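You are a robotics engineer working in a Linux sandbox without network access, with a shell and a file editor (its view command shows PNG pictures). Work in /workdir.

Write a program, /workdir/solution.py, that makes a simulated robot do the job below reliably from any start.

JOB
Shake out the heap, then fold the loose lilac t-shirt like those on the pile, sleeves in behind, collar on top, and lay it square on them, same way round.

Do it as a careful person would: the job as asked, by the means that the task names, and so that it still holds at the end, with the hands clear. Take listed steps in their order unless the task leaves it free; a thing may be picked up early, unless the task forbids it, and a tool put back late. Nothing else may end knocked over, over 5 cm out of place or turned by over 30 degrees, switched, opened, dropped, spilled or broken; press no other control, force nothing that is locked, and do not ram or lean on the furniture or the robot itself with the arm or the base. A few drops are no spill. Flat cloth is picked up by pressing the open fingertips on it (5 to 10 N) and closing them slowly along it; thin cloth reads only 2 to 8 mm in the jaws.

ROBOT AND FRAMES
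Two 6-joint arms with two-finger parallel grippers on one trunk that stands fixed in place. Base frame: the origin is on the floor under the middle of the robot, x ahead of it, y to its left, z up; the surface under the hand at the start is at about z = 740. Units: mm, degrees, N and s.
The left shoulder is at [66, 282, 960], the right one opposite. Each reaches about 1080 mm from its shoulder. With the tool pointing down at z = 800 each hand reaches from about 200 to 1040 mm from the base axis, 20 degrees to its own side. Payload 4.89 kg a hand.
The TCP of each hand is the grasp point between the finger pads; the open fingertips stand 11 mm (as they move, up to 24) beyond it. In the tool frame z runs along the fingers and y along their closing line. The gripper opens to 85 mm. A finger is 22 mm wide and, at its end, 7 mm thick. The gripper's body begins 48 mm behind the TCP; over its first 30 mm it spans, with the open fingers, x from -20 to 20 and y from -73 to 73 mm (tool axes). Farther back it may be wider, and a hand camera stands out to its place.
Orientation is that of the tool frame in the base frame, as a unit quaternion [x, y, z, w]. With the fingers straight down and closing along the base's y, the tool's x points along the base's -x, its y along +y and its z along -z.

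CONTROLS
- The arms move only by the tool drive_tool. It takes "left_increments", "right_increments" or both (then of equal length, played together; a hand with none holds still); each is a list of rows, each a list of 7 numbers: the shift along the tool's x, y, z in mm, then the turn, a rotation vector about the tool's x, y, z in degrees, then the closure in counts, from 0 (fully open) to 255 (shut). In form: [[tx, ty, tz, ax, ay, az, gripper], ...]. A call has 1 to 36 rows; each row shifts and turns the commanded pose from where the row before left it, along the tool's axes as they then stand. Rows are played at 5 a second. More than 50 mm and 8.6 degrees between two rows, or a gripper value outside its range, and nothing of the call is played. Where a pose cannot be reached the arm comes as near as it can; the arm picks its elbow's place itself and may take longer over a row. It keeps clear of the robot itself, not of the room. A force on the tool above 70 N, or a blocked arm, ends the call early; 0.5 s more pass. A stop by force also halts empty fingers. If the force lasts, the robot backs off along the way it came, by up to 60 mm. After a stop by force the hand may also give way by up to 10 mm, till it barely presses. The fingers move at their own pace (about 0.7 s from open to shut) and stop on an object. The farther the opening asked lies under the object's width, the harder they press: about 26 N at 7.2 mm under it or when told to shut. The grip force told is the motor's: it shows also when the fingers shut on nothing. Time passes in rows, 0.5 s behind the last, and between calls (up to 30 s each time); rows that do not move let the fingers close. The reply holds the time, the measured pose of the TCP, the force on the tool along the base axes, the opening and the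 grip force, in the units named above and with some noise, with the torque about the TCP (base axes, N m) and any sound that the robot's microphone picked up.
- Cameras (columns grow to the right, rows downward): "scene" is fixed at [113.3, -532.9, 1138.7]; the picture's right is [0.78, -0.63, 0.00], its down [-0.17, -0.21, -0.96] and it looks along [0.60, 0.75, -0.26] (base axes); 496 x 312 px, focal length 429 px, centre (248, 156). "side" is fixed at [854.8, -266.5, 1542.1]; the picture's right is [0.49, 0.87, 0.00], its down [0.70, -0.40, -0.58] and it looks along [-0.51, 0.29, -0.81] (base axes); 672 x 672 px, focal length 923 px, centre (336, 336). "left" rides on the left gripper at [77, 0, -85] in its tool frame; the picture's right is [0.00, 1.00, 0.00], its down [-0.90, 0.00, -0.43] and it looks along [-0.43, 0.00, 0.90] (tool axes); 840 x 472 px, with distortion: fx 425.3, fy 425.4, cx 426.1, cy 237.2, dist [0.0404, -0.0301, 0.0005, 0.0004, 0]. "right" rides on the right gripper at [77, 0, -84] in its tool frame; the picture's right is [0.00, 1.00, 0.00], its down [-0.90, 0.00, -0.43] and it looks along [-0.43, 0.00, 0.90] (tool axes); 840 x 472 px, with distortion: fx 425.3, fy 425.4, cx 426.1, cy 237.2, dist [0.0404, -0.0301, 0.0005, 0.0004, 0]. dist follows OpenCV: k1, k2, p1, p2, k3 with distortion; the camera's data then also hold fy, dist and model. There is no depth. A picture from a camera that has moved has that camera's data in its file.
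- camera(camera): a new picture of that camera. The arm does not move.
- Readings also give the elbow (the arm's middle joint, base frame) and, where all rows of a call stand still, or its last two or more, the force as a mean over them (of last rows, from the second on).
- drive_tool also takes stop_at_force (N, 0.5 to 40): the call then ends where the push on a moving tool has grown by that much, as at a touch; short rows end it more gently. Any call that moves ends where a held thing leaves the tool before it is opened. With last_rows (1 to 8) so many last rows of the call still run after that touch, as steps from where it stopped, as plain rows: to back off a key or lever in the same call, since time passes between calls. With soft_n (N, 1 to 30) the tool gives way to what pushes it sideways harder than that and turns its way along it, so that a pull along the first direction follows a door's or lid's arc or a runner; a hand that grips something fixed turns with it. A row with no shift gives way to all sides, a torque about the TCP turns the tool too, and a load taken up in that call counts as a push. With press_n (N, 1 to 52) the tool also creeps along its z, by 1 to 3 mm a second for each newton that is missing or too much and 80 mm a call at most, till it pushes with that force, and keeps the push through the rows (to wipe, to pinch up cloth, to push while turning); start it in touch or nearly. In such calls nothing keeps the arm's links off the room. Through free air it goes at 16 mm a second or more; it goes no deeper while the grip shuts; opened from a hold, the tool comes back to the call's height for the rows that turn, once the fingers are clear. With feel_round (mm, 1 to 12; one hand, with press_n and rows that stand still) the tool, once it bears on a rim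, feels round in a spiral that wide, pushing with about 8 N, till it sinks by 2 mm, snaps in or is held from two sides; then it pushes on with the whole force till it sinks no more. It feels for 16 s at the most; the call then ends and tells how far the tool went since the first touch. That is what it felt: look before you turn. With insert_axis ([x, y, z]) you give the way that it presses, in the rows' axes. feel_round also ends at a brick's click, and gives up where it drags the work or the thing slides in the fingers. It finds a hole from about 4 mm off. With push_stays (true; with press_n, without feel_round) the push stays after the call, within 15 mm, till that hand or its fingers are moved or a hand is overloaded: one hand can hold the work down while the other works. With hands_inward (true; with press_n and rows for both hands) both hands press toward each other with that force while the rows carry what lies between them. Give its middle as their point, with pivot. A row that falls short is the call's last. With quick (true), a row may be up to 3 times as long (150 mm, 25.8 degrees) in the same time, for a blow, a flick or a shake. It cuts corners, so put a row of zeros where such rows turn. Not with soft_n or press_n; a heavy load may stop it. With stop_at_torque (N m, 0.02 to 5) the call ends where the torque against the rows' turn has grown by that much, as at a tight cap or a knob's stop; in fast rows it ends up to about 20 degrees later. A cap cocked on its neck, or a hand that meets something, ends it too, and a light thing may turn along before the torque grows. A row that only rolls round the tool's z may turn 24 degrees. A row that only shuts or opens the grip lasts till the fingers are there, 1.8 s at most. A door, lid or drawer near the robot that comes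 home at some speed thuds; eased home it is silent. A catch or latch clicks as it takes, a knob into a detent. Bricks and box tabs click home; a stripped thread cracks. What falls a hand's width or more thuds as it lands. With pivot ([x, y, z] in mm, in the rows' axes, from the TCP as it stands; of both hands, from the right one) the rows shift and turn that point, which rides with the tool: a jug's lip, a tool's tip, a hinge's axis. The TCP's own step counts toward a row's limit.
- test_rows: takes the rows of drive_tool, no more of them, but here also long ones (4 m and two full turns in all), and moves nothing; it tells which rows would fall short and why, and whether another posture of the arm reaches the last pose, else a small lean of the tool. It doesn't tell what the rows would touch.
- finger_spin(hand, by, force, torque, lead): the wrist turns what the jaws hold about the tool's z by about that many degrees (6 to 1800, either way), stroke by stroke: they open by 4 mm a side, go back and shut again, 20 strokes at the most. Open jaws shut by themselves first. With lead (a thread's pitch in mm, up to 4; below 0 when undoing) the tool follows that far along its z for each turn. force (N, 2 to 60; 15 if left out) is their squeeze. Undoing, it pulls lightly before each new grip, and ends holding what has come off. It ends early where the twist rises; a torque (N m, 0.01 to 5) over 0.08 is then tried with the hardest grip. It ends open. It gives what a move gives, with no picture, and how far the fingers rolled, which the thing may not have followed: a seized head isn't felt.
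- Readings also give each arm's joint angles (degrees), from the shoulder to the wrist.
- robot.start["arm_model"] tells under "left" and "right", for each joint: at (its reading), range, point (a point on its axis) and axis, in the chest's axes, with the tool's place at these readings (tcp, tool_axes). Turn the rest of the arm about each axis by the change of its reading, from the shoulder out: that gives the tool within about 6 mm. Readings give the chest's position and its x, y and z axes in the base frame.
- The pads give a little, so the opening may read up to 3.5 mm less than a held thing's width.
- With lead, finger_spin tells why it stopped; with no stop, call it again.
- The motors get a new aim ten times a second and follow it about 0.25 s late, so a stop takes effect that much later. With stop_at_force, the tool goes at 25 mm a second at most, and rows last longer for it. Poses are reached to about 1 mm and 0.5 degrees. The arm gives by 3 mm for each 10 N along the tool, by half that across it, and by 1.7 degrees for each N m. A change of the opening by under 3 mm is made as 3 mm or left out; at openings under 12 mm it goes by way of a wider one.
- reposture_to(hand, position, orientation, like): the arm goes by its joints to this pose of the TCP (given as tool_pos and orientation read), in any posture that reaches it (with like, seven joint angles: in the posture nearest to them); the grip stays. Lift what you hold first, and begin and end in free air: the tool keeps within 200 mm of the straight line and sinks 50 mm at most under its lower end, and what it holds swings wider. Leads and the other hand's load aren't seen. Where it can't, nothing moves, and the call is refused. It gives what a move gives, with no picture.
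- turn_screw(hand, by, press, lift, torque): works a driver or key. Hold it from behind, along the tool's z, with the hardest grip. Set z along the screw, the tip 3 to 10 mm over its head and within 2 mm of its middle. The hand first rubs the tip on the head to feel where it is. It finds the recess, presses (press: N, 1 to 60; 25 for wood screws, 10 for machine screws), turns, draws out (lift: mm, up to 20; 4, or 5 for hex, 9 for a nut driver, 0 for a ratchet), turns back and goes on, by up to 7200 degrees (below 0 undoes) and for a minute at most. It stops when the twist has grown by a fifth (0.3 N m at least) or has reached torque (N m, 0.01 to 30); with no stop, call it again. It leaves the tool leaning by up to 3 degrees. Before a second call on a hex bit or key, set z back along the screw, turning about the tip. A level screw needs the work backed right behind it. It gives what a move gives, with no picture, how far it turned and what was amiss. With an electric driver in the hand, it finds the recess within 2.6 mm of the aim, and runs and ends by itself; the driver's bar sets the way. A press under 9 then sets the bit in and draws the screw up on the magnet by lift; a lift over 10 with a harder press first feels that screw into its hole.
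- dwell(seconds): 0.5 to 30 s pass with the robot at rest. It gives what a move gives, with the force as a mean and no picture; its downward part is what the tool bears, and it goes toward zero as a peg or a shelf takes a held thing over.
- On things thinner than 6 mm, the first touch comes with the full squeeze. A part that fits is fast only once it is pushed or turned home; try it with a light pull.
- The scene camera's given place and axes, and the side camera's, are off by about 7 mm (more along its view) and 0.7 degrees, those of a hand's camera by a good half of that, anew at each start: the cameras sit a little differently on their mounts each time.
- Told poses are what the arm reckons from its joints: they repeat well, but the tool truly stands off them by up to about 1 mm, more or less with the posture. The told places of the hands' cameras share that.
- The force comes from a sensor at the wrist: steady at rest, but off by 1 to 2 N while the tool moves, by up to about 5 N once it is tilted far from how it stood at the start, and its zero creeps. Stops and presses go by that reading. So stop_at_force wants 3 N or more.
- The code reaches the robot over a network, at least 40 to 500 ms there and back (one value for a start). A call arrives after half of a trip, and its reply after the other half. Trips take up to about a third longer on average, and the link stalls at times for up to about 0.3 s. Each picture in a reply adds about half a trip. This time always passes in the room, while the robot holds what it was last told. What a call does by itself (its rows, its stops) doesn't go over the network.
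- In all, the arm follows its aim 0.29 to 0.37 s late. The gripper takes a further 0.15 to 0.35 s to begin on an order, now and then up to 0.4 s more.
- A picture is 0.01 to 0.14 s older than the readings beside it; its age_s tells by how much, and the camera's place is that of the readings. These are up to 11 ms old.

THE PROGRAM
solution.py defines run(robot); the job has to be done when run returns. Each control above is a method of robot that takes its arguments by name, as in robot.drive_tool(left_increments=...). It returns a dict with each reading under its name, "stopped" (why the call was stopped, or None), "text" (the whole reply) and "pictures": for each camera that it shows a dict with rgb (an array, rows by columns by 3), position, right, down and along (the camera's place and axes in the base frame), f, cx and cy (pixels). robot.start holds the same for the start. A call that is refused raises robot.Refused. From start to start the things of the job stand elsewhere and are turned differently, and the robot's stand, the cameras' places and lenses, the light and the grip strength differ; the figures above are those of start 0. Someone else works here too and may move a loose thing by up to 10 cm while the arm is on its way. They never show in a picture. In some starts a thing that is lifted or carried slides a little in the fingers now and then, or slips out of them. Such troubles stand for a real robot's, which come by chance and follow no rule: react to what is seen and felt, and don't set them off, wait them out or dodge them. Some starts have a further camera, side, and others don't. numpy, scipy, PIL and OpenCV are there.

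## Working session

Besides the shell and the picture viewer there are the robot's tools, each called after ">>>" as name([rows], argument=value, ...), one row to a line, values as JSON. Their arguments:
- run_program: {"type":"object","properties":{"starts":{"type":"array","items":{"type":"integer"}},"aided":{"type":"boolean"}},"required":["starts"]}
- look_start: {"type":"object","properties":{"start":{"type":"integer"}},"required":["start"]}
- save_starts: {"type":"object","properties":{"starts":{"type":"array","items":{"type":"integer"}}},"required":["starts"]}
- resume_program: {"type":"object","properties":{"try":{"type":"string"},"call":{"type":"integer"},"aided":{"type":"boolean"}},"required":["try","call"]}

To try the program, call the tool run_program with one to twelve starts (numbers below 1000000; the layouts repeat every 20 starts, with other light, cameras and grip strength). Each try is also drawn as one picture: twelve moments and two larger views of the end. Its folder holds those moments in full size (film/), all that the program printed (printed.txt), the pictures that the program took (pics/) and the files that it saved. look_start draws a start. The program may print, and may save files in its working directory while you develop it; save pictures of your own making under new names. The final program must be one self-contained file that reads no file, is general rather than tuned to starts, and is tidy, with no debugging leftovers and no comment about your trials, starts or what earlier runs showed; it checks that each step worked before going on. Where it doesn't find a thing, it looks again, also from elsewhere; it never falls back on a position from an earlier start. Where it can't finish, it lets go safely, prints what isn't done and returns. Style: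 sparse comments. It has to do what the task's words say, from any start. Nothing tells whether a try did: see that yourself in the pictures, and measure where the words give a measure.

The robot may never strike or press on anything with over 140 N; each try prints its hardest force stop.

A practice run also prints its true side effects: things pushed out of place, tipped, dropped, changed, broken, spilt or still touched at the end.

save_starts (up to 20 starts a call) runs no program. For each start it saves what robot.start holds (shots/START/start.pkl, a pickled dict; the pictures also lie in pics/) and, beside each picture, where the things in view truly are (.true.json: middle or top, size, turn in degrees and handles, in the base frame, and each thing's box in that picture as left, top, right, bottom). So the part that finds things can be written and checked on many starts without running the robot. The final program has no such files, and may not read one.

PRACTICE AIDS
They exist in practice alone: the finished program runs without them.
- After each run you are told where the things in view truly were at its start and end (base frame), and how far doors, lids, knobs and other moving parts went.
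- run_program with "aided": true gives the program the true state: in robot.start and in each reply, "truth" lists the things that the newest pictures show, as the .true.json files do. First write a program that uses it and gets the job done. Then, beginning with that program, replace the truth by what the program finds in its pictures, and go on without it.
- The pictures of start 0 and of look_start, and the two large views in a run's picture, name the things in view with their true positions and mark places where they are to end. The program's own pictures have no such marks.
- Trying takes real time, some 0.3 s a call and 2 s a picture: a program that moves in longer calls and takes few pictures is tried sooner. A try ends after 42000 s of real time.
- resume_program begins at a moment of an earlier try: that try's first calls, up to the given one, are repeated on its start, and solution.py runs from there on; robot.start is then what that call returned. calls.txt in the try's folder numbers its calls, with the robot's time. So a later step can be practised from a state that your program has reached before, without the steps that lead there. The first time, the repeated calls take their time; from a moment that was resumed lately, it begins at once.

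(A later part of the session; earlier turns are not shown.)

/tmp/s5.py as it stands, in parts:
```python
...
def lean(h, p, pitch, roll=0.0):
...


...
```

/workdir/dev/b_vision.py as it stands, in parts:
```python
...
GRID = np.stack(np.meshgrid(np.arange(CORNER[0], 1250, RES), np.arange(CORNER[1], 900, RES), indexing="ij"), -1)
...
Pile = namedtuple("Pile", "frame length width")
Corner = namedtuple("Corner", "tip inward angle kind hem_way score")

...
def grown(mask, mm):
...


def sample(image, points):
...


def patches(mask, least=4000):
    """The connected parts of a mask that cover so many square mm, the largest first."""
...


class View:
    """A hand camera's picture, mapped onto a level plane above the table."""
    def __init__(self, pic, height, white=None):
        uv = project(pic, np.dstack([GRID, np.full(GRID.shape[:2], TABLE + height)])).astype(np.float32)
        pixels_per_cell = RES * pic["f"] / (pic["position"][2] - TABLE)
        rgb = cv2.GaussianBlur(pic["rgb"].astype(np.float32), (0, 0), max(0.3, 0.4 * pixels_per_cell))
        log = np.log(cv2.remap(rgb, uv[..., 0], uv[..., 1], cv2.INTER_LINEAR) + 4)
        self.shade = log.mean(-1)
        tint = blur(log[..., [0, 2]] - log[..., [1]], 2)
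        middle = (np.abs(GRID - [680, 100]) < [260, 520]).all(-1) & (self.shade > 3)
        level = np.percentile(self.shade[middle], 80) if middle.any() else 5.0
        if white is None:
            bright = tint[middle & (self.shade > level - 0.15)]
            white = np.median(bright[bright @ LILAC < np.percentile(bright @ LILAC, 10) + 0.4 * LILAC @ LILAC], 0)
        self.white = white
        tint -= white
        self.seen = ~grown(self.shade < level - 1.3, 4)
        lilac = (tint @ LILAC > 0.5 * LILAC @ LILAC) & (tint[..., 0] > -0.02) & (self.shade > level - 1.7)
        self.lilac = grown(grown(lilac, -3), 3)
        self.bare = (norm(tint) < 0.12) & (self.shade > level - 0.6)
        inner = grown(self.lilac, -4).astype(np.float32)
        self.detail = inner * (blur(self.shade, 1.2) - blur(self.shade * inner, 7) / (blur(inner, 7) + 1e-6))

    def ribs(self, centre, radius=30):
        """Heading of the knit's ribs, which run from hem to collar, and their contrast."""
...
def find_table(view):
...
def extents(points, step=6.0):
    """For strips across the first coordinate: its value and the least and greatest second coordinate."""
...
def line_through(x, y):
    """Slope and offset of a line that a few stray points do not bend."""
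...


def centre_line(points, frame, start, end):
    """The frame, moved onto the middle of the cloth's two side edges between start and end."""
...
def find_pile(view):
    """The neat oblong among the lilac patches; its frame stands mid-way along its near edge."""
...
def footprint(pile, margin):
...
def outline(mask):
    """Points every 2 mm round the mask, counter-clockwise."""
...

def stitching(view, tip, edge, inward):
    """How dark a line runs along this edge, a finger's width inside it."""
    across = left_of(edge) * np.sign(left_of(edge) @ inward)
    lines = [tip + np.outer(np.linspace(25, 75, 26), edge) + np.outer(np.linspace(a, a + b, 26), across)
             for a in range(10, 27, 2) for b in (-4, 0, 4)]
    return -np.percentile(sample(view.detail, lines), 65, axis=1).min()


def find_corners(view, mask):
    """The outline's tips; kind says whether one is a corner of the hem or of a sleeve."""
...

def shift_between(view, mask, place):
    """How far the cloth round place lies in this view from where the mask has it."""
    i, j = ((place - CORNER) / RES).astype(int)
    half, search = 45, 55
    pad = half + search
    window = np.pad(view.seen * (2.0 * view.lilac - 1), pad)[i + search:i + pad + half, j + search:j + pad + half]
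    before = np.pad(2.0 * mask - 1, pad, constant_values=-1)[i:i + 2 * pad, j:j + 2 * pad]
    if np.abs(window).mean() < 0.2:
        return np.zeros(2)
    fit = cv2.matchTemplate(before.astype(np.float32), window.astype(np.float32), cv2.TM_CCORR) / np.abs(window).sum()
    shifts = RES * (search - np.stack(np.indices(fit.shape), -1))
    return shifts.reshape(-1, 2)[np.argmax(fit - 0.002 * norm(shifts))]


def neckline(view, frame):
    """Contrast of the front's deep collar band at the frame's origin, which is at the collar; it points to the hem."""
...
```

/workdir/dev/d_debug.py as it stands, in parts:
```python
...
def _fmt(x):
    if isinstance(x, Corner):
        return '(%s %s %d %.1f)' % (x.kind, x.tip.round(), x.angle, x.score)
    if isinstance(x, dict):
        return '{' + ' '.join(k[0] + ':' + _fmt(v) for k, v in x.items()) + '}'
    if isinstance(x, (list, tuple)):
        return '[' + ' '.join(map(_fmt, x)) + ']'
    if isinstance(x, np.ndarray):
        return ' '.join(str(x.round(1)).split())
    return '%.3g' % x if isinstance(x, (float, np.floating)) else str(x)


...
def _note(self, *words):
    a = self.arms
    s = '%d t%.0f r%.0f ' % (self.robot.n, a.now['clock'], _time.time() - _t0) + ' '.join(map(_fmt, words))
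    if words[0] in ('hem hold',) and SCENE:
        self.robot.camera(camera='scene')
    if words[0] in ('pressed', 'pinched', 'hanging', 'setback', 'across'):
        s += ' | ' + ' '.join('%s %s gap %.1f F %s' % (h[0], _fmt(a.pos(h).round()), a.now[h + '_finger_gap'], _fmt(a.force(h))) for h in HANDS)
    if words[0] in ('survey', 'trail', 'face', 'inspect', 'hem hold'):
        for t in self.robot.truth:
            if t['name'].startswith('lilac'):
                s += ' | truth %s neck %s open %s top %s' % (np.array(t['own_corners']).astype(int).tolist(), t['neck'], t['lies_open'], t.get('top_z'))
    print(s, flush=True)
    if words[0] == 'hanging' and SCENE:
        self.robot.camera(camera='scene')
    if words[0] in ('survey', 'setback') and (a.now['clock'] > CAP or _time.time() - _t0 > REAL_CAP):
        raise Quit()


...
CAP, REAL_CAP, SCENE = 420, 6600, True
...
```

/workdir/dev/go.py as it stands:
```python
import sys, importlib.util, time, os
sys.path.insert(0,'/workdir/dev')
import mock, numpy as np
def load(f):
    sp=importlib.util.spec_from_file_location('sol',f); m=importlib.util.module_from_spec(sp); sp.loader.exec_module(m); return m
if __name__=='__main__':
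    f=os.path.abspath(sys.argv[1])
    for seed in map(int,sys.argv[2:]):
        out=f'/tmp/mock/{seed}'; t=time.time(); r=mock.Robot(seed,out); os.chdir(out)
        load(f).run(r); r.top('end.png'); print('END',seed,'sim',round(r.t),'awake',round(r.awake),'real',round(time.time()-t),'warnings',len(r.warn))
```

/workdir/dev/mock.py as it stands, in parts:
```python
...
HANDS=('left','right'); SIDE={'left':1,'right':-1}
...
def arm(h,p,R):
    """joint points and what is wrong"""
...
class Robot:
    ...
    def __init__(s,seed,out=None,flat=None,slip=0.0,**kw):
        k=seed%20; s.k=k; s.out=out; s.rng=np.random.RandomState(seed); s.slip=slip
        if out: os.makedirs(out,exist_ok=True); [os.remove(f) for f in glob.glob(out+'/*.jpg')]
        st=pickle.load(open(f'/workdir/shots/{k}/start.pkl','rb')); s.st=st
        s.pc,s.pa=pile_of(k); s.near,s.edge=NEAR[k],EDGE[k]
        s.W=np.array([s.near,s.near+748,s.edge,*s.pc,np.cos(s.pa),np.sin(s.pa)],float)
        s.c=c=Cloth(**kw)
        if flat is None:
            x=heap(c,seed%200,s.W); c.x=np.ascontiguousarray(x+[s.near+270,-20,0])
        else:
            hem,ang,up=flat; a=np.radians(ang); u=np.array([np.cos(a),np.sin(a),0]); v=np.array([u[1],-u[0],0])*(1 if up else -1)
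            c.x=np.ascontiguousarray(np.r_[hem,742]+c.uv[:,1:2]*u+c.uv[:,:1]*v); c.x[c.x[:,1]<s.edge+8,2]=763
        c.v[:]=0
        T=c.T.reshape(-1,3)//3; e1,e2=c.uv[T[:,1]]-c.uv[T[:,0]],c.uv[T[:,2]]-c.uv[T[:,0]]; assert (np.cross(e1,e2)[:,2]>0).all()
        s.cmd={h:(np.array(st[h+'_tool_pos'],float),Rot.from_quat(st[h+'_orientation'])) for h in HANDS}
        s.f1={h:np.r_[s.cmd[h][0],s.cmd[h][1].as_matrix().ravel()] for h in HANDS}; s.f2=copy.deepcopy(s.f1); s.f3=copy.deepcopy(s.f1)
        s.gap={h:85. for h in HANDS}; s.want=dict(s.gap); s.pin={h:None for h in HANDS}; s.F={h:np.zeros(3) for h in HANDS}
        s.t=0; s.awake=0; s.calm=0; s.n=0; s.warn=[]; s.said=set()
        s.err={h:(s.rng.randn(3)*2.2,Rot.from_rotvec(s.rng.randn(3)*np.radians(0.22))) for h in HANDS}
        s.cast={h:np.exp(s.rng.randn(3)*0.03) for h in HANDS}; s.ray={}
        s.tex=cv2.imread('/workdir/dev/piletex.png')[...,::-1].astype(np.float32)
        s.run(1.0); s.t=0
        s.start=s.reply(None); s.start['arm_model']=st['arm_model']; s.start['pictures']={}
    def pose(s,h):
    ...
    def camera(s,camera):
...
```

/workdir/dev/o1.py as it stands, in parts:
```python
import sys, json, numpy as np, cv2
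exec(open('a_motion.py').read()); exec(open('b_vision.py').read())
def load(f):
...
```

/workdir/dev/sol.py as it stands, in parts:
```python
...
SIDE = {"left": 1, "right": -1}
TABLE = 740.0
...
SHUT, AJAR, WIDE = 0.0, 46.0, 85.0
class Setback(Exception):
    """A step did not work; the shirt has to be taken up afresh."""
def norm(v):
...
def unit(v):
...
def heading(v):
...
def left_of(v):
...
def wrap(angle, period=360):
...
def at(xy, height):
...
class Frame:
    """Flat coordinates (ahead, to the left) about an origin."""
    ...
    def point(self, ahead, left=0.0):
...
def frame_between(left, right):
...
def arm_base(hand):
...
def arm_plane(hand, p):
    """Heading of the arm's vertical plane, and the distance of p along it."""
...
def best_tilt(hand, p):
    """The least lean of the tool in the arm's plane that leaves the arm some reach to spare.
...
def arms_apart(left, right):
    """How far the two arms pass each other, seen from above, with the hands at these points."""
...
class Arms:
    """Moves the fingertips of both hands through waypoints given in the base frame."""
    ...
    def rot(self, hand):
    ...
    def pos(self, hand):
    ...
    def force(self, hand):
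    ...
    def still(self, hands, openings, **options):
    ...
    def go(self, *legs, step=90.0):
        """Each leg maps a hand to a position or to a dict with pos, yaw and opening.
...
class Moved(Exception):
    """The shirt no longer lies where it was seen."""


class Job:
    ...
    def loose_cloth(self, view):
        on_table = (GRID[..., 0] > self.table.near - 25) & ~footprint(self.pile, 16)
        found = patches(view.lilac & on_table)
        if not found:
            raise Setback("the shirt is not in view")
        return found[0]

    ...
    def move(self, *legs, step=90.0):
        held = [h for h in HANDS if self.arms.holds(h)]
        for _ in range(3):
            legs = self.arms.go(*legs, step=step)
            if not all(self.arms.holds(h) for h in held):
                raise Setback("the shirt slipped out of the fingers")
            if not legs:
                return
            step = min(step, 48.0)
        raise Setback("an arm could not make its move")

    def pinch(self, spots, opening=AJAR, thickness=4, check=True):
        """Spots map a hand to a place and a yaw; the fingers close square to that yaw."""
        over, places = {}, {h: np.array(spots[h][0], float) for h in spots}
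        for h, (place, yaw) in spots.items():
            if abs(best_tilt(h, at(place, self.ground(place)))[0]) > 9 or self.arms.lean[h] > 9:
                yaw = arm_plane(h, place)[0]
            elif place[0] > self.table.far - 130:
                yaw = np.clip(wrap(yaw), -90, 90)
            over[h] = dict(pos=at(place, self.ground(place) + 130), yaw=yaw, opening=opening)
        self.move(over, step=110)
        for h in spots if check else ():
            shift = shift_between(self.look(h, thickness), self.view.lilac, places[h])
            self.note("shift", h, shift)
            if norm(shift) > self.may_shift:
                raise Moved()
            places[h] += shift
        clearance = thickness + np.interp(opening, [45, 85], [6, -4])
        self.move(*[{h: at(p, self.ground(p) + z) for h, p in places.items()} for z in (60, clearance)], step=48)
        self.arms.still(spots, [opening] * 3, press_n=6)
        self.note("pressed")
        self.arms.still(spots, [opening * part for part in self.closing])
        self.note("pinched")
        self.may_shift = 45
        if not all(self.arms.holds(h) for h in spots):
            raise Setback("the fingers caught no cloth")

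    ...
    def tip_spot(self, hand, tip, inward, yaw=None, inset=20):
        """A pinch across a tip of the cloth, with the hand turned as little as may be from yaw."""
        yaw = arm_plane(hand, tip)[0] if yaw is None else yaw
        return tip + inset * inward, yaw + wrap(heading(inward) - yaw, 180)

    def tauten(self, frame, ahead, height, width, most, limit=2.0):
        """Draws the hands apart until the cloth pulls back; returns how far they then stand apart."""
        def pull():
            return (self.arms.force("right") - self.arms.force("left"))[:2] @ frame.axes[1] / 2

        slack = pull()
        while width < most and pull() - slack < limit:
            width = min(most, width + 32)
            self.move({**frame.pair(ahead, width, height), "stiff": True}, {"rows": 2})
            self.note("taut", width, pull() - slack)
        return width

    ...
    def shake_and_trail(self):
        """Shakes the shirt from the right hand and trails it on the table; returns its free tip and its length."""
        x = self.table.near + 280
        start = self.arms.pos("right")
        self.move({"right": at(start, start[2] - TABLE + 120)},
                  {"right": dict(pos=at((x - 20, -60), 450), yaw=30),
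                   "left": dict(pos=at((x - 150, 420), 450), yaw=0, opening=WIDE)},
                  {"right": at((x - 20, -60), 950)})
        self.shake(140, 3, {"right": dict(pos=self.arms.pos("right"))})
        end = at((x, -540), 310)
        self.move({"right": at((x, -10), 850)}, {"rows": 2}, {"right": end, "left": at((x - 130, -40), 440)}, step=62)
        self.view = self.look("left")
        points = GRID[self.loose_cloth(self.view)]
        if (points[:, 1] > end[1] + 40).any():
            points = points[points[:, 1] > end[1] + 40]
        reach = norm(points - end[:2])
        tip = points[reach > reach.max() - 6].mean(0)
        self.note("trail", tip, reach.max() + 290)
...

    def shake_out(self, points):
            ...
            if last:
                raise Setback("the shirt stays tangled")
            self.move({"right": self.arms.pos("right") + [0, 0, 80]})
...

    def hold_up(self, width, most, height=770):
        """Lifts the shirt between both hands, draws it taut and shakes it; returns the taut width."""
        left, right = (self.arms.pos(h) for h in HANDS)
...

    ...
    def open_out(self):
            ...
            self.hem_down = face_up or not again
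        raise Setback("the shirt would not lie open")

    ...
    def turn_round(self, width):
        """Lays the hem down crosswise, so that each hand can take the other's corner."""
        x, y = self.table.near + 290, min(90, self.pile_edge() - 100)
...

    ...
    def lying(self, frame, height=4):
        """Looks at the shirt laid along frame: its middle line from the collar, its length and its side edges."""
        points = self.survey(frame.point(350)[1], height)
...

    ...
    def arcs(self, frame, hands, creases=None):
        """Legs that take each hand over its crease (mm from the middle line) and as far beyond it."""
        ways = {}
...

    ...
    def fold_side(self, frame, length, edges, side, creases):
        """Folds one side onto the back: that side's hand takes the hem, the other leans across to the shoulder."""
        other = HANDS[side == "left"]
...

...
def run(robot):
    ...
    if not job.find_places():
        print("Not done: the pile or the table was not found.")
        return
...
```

View /workdir/dev/m.png

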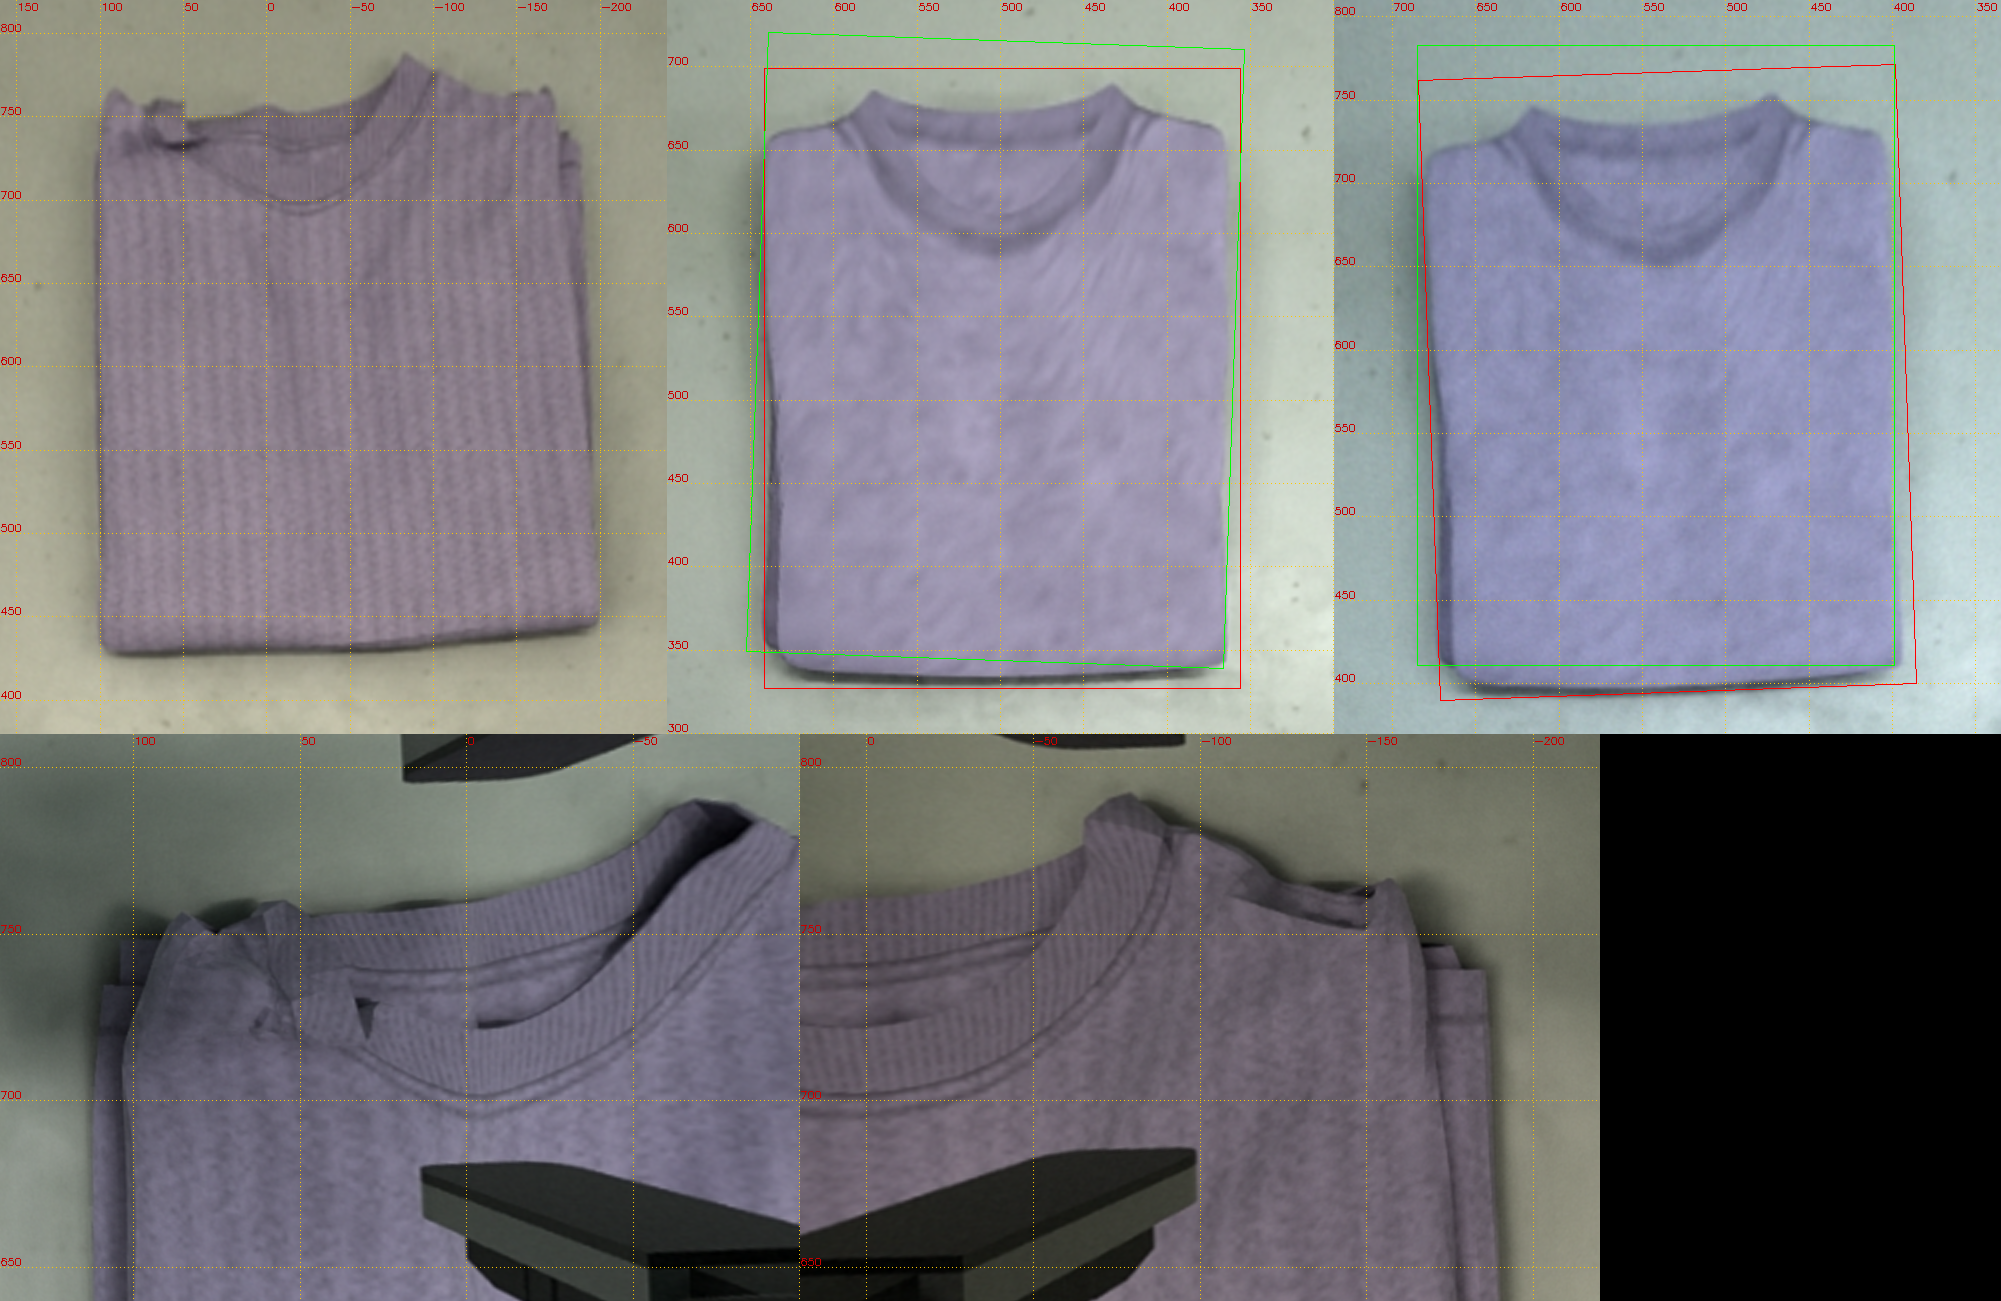

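```bash
cd /workdir/dev; cp c_job.py c_job_007.py; cp b_vision.py b_vision_007.py; python3 - <<'E'
s=open('b_vision.py').read()
a=s.index('def stitching'); b=s.index('def shift_between')
s=s[:a]+'''def find_corners(mask):
    """The tips of the mask's outline."""
    points = outline(mask)
    before, after = np.roll(points, 20, 0) - points, np.roll(points, -20, 0) - points
    angles = np.degrees(np.arctan2(after[:, 0] * before[:, 1] - after[:, 1] * before[:, 0],
                                   (after * before).sum(1))) % 360
    return [Corner(points[i], unit(unit(before[i]) + unit(after[i])), angles[i]) for i in np.nonzero(angles < 140)[0]
            if angles[i] == angles[np.arange(i - 18, i + 19) % len(points)].min()]


def hem_between(view, mask, start, end):
    """Whether a straight edge as long as the hem runs across the ribs from start to end, the cloth to its left."""
    way = unit(end - start)
    line = np.linspace(start + 50 * way, end - 50 * way, 20)
    inside, outside = (sample(mask, line + side * left_of(way)) > 0.5 for side in (32, -24))
    if not 380 < norm(end - start) < 530 or not inside.all() or outside.any():
        return False
    return abs(wrap(view.ribs(line.mean(0) + 70 * left_of(way), 50)[0] - heading(way), 180)) > 62


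'''+s[b:]
s=s.replace('"tip inward angle kind hem_way score"','"tip inward angle"')
open('b_vision.py','w').write(s)
E
cat > c_job.py <<'E'
SHIRT_LENGTH, HEM_WIDTH = 680.0, 476.0
PILE_HEIGHT, SIDE_TABLE = 40.0, 20.0
LEAN_ACROSS = 32.0


class Moved(Exception):
    """The shirt no longer lies where it was seen."""


class Job:
    longer, grip_opening, grip_inset, grip_kind, final_sweep, first_tip = 6, 85, 40, "end", 0, 0
    flip_sweep = 30

    def __init__(self, robot):
        self.robot, self.arms = robot, Arms(robot)
        self.white = {}
        self.table = self.pile = self.view = self.shirt = self.low_cloth = None
        self.laid, self.middle, self.may_shift = None, -80.0, 30

    def note(self, *words):
        pass

    # Looking

    def look(self, hand, height=4):
        view = View(self.robot.camera(camera=hand)["pictures"][hand], height, self.white.get(hand))
        self.white[hand] = view.white
        return view

    def loose_cloth(self, view):
        on_table = (GRID[..., 0] > self.table.near - 25) & ~footprint(self.pile, 16)
        found = patches(view.lilac & on_table)
        if not found:
            raise Setback("the shirt is not in view")
        return found[0]

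    def overlook(self, x, left_y, right_y, height=580):
        arms = self.arms
        arms.lean = {h: -90 for h in HANDS}
        clear = {h: at(arms.pos(h), max(arms.pos(h)[2] - TABLE, 130)) for h in HANDS}
        self.move({**clear, "stiff": True},
                  {h: dict(pos=at((x, y), height), yaw=0, opening=WIDE) for h, y in zip(HANDS, (left_y, right_y))},
                  step=110)

    def find_places(self):
        for x, left_y, right_y, height in ((350, 380, -150, 580), (450, 520, -250, 560), (350, 250, -300, 640)):
            self.overlook(x, left_y, right_y, height)
            self.pile = self.pile or find_pile(self.look("left", 30))
            self.table = self.table or find_table(self.look("right", 0))
            if self.pile and self.table:
                return True
        return False

    def survey(self, height=4):
        """Looks down on the pile with the left camera and on the shirt with the right one."""
        self.overlook(self.table.near + 100, max(self.pile.frame.point(180)[1], self.middle + 400), self.middle)
        aside = self.look("left", 30)
        pile = find_pile(aside)
        if pile and abs(pile.width - self.pile.width) < 15 and abs(pile.length - self.pile.length) < 20:
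            if norm(pile.frame.origin - self.pile.frame.origin) < 160:
                self.pile = pile
        self.view = self.look("right", height)
        self.table = self.table._replace(far=max(self.table.far, (find_table(self.view) or self.table).far))
        self.shirt = self.loose_cloth(self.view)
        aside = View(aside.pic, height, aside.white)
        self.low_cloth = self.shirt & (aside.lilac | ~aside.seen)
        self.note("survey")
        return GRID[self.shirt]

    def pile_edge(self):
        return GRID[footprint(self.pile, 0)][:, 1].min()

    def ground(self, place):
        ahead, left = self.pile.frame.local(place)
        if -25 < ahead < self.pile.length + 25 and abs(left) < self.pile.width / 2 + 25:
            return PILE_HEIGHT
        return SIDE_TABLE if place[1] < self.table.right + 35 else 0.0

    # Handling

    def move(self, *legs, step=90.0):
        held = [h for h in HANDS if self.arms.holds(h)]
        for _ in range(3):
            legs = self.arms.go(*legs, step=step)
            if not all(self.arms.holds(h) for h in held):
                raise Setback("the shirt slipped out of the fingers")
            if not legs:
                return
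            step = min(step, 48.0)
        raise Setback("an arm could not make its move")

    def hover(self, spots, opening, thickness):
        """Brings the open hands over their spots; a hand that leans across goes in low, under the other arm."""
        first, then = {}, {}
        for h, (place, yaw) in spots.items():
            across = self.arms.lean[h] > 0
            if across or abs(best_tilt(h, at(place, self.ground(place)))[0]) > 12:
                yaw = arm_plane(h, place)[0]
            elif abs(place[1] - self.table.right) < 45:
                yaw = -90 * SIDE[h]
            elif place[0] > self.table.far - 130:
                yaw = np.clip(wrap(yaw), -90, 90)
            first[h] = dict(pos=at(place, self.ground(place) + thickness + 125), yaw=yaw, opening=opening)
            if across:
                then[h] = at(place, 65)
                first[h]["pos"] = at(place + [0, 300 * SIDE[h]], 110)
        self.move(first, *[then] * bool(then), step=110)

    def press_and_close(self, places, opening, thickness, force):
        arms = self.arms
        free = {h: arms.force(h)[2] for h in places}
        touch = {h: self.ground(p) + thickness + 11 * norm(arms.rot(h).apply([0, 0, 1])[:2])
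                 - np.interp(opening, [40, 52, 64, 85], [1, 3, 6, 13]) for h, p in places.items()}
        self.move(*[{h: at(p, touch[h] + above) for h, p in places.items()} for above in (45, 12, 0)], step=48)
        for rows in (4, 6, 9, 9):
            arms.still(places, [opening] * rows, press_n=force)
            self.note("pressed", free)
            if all(arms.force(h)[2] - free[h] > force / 2 for h in places):
                break
        arms.still(places, [o for o in (70, 55) if o < opening - 5] + [SHUT], press_n=force)
        if any(arms.now[h + "_finger_gap"] > 22 for h in places):
            arms.still(places, [SHUT], press_n=force)
        self.note("pinched")

    def pinch(self, spots, opening=AJAR, thickness=4, force=6, check=True):
        """Spots map a hand to a place and a yaw; the fingers close square to that yaw."""
        places = {h: np.array(spots[h][0], float) for h in spots}
        self.hover(spots, opening, thickness)
        for h in spots if check else ():
            shift = shift_between(self.look(h, self.ground(places[h]) + thickness), self.view.lilac, places[h])
            self.note("shift", h, shift)
            if norm(shift) > self.may_shift:
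                raise Moved()
            places[h] += shift
        self.may_shift = 30
        for _ in range(3):
            self.press_and_close(places, opening, thickness, force)
            places = {h: p + 14 * into_cloth(self.view.lilac, p) for h, p in places.items() if not self.arms.holds(h)}
            if not places:
                return
            self.move({h: dict(pos=self.arms.pos(h) + [0, 0, 50], opening=opening) for h in places}, {"rows": 2})
        raise Setback("the fingers caught no cloth")

    def let_go(self, hands=HANDS, opening=AJAR, sweep=None):
        """Opens the hands; sweep gives the ways along which they then brush the pinched cloth flat."""
        self.arms.still(hands, [opening])
        if sweep:
            self.move({**{h: self.arms.pos(h) + np.append(way, 0) for h, way in sweep.items()}, "stiff": True}, step=20)

    def tip_spot(self, hand, tip, inward, yaw=None, inset=20):
        """A pinch across a tip of the cloth, with the hand turned as little as may be from yaw."""
        yaw = arm_plane(hand, tip)[0] if yaw is None else yaw
        return tip + inset * inward, yaw + wrap(heading(inward) - yaw, 180)

    def tauten(self, frame, height, width, most, limit=1.8):
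        """Draws the hands apart until the cloth pulls back; returns how far they then stand apart."""
        def pull():
            return (self.arms.force("right") - self.arms.force("left"))[:2] @ frame.axes[1] / 2

        slack = pull()
        while width < most and pull() - slack < limit:
            width = min(most, width + 32)
            self.move({**frame.pair(0, width, height), "stiff": True}, {"rows": 2})
            self.note("taut", width, pull() - slack)
        return width

    def shake(self, depth, times, place):
        top = {h: want["pos"] for h, want in place.items()}
        low = {h: p - [0, 0, depth] for h, p in top.items()}
        self.move({**top, "stiff": True}, *[{**low, "stiff": True}, {}, {**top, "stiff": True}, {}] * times, step=145)

    # Shaking out

    def loose_end(self):
        """The tip that stands out farthest from the heap within the right hand's reach, and the way into the cloth."""
        points = GRID[(patches(self.low_cloth) or [self.shirt])[0]]
        handy = points[(points[:, 0] > self.table.near + 20) & (points[:, 0] < self.table.far - 60)
                       & (np.abs(norm(points - arm_base("right")) - 640) < 340)]
        if not len(handy):
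            handy = points
        tip = handy[np.argmax(norm(handy - points.mean(0)) * (1 - 2 * self.first_tip * (handy[:, 1] < points[:, 1].mean() + 20)))]
        self.note("tip", tip)
        return tip, into_cloth(self.shirt, tip)

    def shake_and_trail(self):
        """Shakes the shirt from the right hand and trails it on the table; returns its free tip and its length."""
        x = self.table.near + 280
        start = self.arms.pos("right")
        self.move({"right": start + [0, 0, 120], "left": dict(pos=at((x - 150, 520), 450), yaw=0, opening=WIDE)},
                  {"right": dict(pos=at((x - 20, -60), 450), yaw=30)}, {"right": at((x - 20, -60), 950)})
        self.shake(140, 3, {"right": dict(pos=self.arms.pos("right"))})
        end = at((x, -540), 310)
        self.move({"right": at((x, -10), 850)}, {"rows": 2}, {"right": end, "left": at((x - 130, -40), 440)}, step=62)
        self.view = self.look("left")
        cloth = self.loose_cloth(self.view)
        points = GRID[cloth]
        if (points[:, 1] > end[1] + 40).any():
            points = points[points[:, 1] > end[1] + 40]
        reach = norm(points - end[:2])
        tip = points[reach > reach.max() - 6].mean(0)
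        self.note("trail", tip, reach.max() + 290)
        return tip, into_cloth(cloth, tip), reach.max() + 290

    def shake_out(self):
        """Shakes the shirt by one end, takes its lowest tip in the other hand and lays it out between the two."""
        self.pinch({"right": self.tip_spot("right", *self.loose_end(), inset=24)}, 56, thickness=12, force=8, check=False)
        for last in (False, False, True):
            tip, inward, length = self.shake_and_trail()
            if length > 690 or (last and length > 520):
                break
            self.move({"right": at((self.arms.pos("right")[0], -700), 130), "left": at((self.table.near + 130, 420), 450)})
            self.let_go(["right"])
            if last:
                self.middle = -400.0
                raise Setback("the shirt stays tangled")
            self.move({"right": self.arms.pos("right") + [0, 0, 80]})
            self.pinch({"right": self.tip_spot("right", tip, inward)}, 52, thickness=8, force=8, check=False)
        self.pinch({"left": self.tip_spot("left", tip, inward, -90)}, force=8, check=False)
        self.lay_near(self.hold_up(min(length - 90, 690), 790))

    def hold_up(self, width, most, height=770):
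        """Lifts the shirt between both hands, draws it taut and shakes it; returns the taut width."""
        left, right = (self.arms.pos(h) for h in HANDS)
        start, span = frame_between(left, right), norm(left - right)
        goal = Frame((self.table.near + 300, -70), 0)
        between = [Frame(start.origin + t * (goal.origin - start.origin), (1 - t) * start.angle)
                   .pair(0, min(span + t * (width - span), width), 150 + (height - 150) * t) for t in (0.3, 0.6, 1.0)]
        self.move({"left": left + [0, 0, 90], "right": right + [0, 0, 90], "stiff": True}, *between, {"rows": 3})
        width = self.tauten(goal, height, width, most) - 26
        self.shake(110, 2, goal.pair(0, width, height))
        return width

    def lay_near(self, width):
        """Lays the hanging shirt down, drawing it toward the robot, its corners clear of the pile and the side table's step."""
        ys = np.arange(-330.0, -20, 10)
        cost = 3 * np.maximum(ys + width / 2 + 60 - self.pile_edge(), 0) - 0.05 * ys
        cost += sum(4 * np.maximum(60 - np.abs(ys - out - self.table.right), 0) for out in (width / 2, HEM_WIDTH / 2))
        self.middle = ys[cost.argmin()]
        frame = Frame((max(self.table.near + 70, 355), self.middle), 0)
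        far = 550
        while any(best_tilt(h, want["pos"])[1] < 8 for h, want in frame.pair(far, width, 590).items()):
            far -= 20
        self.move(frame.pair(far, width, 600), {"rows": 2}, frame.pair(far / 2, width, 310), frame.pair(0, width, 36), step=62)
        self.laid = [self.arms.pos(h)[:2] for h in HANDS]
        self.let_go()

    def for_hands(self, a, b, crosswise=False):
        """Two corners in the order of the hands that can take them, or None."""
        orders = sorted([(a, b), (b, a)], key=lambda pair: pair[0].tip[0] if crosswise else -arms_apart(pair[0].tip, pair[1].tip))
        for pair in orders:
            reach = min(best_tilt(h, at(c.tip + 20 * c.inward, 0))[1] for h, c in zip(HANDS, pair))
            if arms_apart(pair[0].tip, pair[1].tip) > 170 and reach > 3:
                return pair
        return None

    def corners(self):
        return [c for c in find_corners(self.shirt) if self.table.near + 12 < c.tip[0] < self.table.far - 25]

    def corner_at(self, place):
        near = [c for c in self.corners() if norm(c.tip - place) < 90]
        return min(near, key=lambda c: norm(c.tip - place) + c.angle / 2, default=None)

    def hem_corners(self):
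        corners = [c for c in self.corners() if c.angle < 122]
        pairs = [(a, b) for a in corners for b in corners
                 if a is not b and a.angle + b.angle < 222 and hem_between(self.view, self.shirt, a.tip, b.tip)]
        self.note("corners", self.corners(), len(pairs))
        return min(pairs, key=lambda pair: abs(norm(pair[0].tip - pair[1].tip) - HEM_WIDTH), default=None)

    def spread_corners(self):
        """The tip that hung lowest in the last hold, and the end of that hold that lies farther from it."""
        line = frame_between(*self.laid)
        lowest = max(self.corners(), key=lambda c: line.local(c.tip)[0] - c.angle / 2, default=None)
        if lowest is None or line.local(lowest.tip)[0] < 230:
            return None
        end = self.corner_at(max(self.laid, key=lambda p: norm(p - lowest.tip)))
        return end and (lowest, end)

    def take(self, pair, square):
        """Pinches two corners; returns how far they lie apart."""
        across = frame_between(pair[0].tip, pair[1].tip).angle
        spots = {h: self.tip_spot(h, c.tip, c.inward, across - 90 * SIDE[h]) for h, c in zip(HANDS, pair)}
        if square:
            spots = {h: (spots[h][0], across - 90 * SIDE[h]) for h in HANDS}
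        self.pinch(spots, force=7)
        self.laid = None
        return norm(pair[0].tip - pair[1].tip)

    def open_out(self):
        """Works the shirt open until it lies face down, its collar toward the robot; returns what lying() tells."""
        face_up, relaid = False, 0
        self.survey()
        for _ in range(9):
            hem = self.hem_corners()
            hem = hem and self.for_hands(*hem)
            spread = self.laid and self.spread_corners()
            spread = spread and self.for_hands(*spread)
            if hem and face_up:
                self.turn_round(min(self.take(hem, True), HEM_WIDTH) - 40)
                self.survey()
                hem = [self.corner_at(p) for p in self.laid]
                hem = all(hem) and self.for_hands(*hem, crosswise=True)
                spread = None
            face_up = False
            if hem:
                self.take(hem, True)
                width = self.hold_up(400, 790)
                if 395 < width < 505:
                    frame, length, edges = self.lying(self.lay_far(width))
                    contrast = neckline(self.view, frame)
                    sleeves = min(edges[2].max(), -edges[1].min())
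                    self.note("flat", frame.origin, frame.angle, length, contrast, edges[2][::10].round(), edges[1][::10].round())
                    face_up = contrast > 0.06
                    if not face_up and length > 630 and (sleeves > 248 or relaid):
                        return frame, length, edges
                    relaid += not face_up
                    continue
                self.lay_near(width)
            elif spread:
                self.lay_near(self.hold_up(max(self.take(spread, False) - 60, 400), 790))
            else:
                self.shake_out()
            self.survey()
        raise Setback("the shirt would not lie open")

    def lay_far(self, width):
        """Draws the shirt by its hem over the table's near edge until it lies stretched out, the hem within reach."""
        frame = Frame((self.table.near - 22, min(-30, self.pile_edge() - 335)), 0)
        while any(best_tilt(h, want["pos"])[1] < 8 for h, want in frame.pair(SHIRT_LENGTH, width, 25).items()):
            frame = Frame(frame.point(-6, 3), 0)
        self.note("hem hold", width)
        self.move({**frame.pair(-28, width, SHIRT_LENGTH + 60), "rows": 7}, {"rows": 3},
                  *[frame.pair(ahead, width, height) for ahead, height in (
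                      (-28, SHIRT_LENGTH - 60), (SHIRT_LENGTH - 210, 130), (SHIRT_LENGTH - 80, 45), (SHIRT_LENGTH + 8, 18))],
                  step=58)
        self.middle = frame.origin[1]
        self.let_go(opening=34)
        return frame

    def turn_round(self, width):
        """Lays the hem down crosswise, so that each hand can take the other's corner."""
        x, y = self.table.near + 290, min(90, self.pile_edge() - 100)
        self.move({**{h: self.arms.pos(h) + [-60, 0, 90] for h in HANDS}, "stiff": True},
                  *[Frame((x, side), angle).pair(0, width, height) for side, angle, height in (
                      (-100, 0, 640), (-130, -30, 680), (-160, -60, 620), (-200, -90, 520), (-200, -90, 330))], step=80)
        self.move(*[Frame((x, side), -90).pair(0, width, height) for side, height in ((-150, 190), (y - 110, 45), (y, 18))], step=60)
        self.laid, self.middle = [self.arms.pos(h)[:2] for h in HANDS], y - 130
        self.let_go(opening=34)

    # Folding

    def lying(self, frame):
        """Looks at the shirt laid along frame: its middle line from the collar, its length and its side edges."""
        points = self.survey()
        hem = np.percentile(frame.local(points)[:, 0], 99.5)
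        frame = centre_line(points, frame, hem - 370, hem - 40)
        local = frame.local(points)
        start, hem = np.percentile(local[np.abs(local[:, 1]) < 110, 0], [0.1, 99.5])
        frame = Frame(frame.point(start), frame.angle)
        return frame, hem - start, extents(frame.local(points))

    def out_at(self, edges, side, ahead):
        return np.interp(ahead, edges[0], edges[2] if side == "left" else -edges[1])

    def arcs(self, frame, creases):
        """Legs that take each hand over its crease (mm from the middle line) and as far beyond it."""
        ways = {}
        for h, crease in creases.items():
            ahead, left = frame.local(self.arms.pos(h))
            radius = max(abs(left) - crease - 18, 16)
            ways[h] = [at(frame.point(ahead, left - np.sign(left) * radius * (1 - np.cos(t))),
                          14 + (4 + 0.65 * radius) * np.sin(t)) for t in np.radians([30, 60, 90, 120, 150, 180])]
        return [{h: way[i] for h, way in ways.items()} for i in range(6)]

    def fold_side(self, frame, length, edges, side, creases):
        """Folds one side onto the back: that side's hand takes the hem, the other leans across to the shoulder."""
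        other, hem = HANDS[side == "left"], length - 24
        while best_tilt(side, at(frame.point(hem, SIDE[side] * 50), 20))[1] < 8:
            hem -= 8
        self.arms.lean[other] = LEAN_ACROSS
        self.pinch({h: (frame.point(ahead, SIDE[side] * (self.out_at(edges, side, ahead) - 14)), frame.angle)
                    for h, ahead in ((side, hem), (other, 110))}, 42, force=5)
        self.move(*self.arcs(frame, {other: creases[0], side: creases[1]}), step=48)
        self.let_go(opening=34, sweep=self.flip_sweep and {side: -self.flip_sweep * SIDE[side] * frame.axes[1]})

    def turn_in(self, frame, side, ahead, out, edge):
        """Lays a tip that stands out beyond the strip's edge onto the back."""
        opening = np.clip(out - edge + 10, 24, 46)
        self.pinch({side: (frame.point(ahead, SIDE[side] * (out + 8 - opening / 2)), frame.angle)}, opening, force=5)
        self.move(*[{side: leg[side] + [0, 0, 14]} for leg in self.arcs(frame, {side: edge - 34})], step=48)
        self.let_go([side], 30)

    def fold_sides(self, frame, length, edges):
        """Folds both sides and sleeves onto the back; returns the middle line of the strip."""
        half, ends = self.pile.width / 2 + 5, np.array([110, length - 24])
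        self.fold_side(frame, length, edges, "left", (half + 10, half - 3))
        before, edges = edges, extents(frame.local(self.survey(6)))
        body = np.linspace(length - 350, length - 60, 20)
        drift = np.median(self.out_at(before, "right", body) - self.out_at(edges, "right", body))
        first = np.polyval(line_through(edges[0][12:-8], edges[2][12:-8]), ends) - drift
        self.note("half", drift, first, edges[2][::10].round(), edges[1][::10].round())
        if np.abs(first - half).max() > 35:
            raise Setback("the first side did not fold over")
        self.fold_side(frame, length, edges, "right", half - drift + 0.6 * (half - first) + 4)
        for last in (False, False, True):
            points = self.survey(8)
            frame = centre_line(points, frame, 60, length - 60)
            edges = extents(frame.local(points))
            along = np.arange(50, length - 20, 6)
            outs = {h: self.out_at(edges, h, along) for h in HANDS}
            beyond = {h: out - np.polyval(line_through(along, out), along) for h, out in outs.items()}
            side = max(HANDS, key=lambda h: beyond[h].max())
            i = beyond[side].argmax()
            self.note("strip", side, along[i], beyond[side][i], edges[2][::10].round(), edges[1][::10].round())
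            if beyond[side][i] < 14 or last:
                break
            self.turn_in(frame, side, along[i], outs[side][i], outs[side][i] - beyond[side][i])
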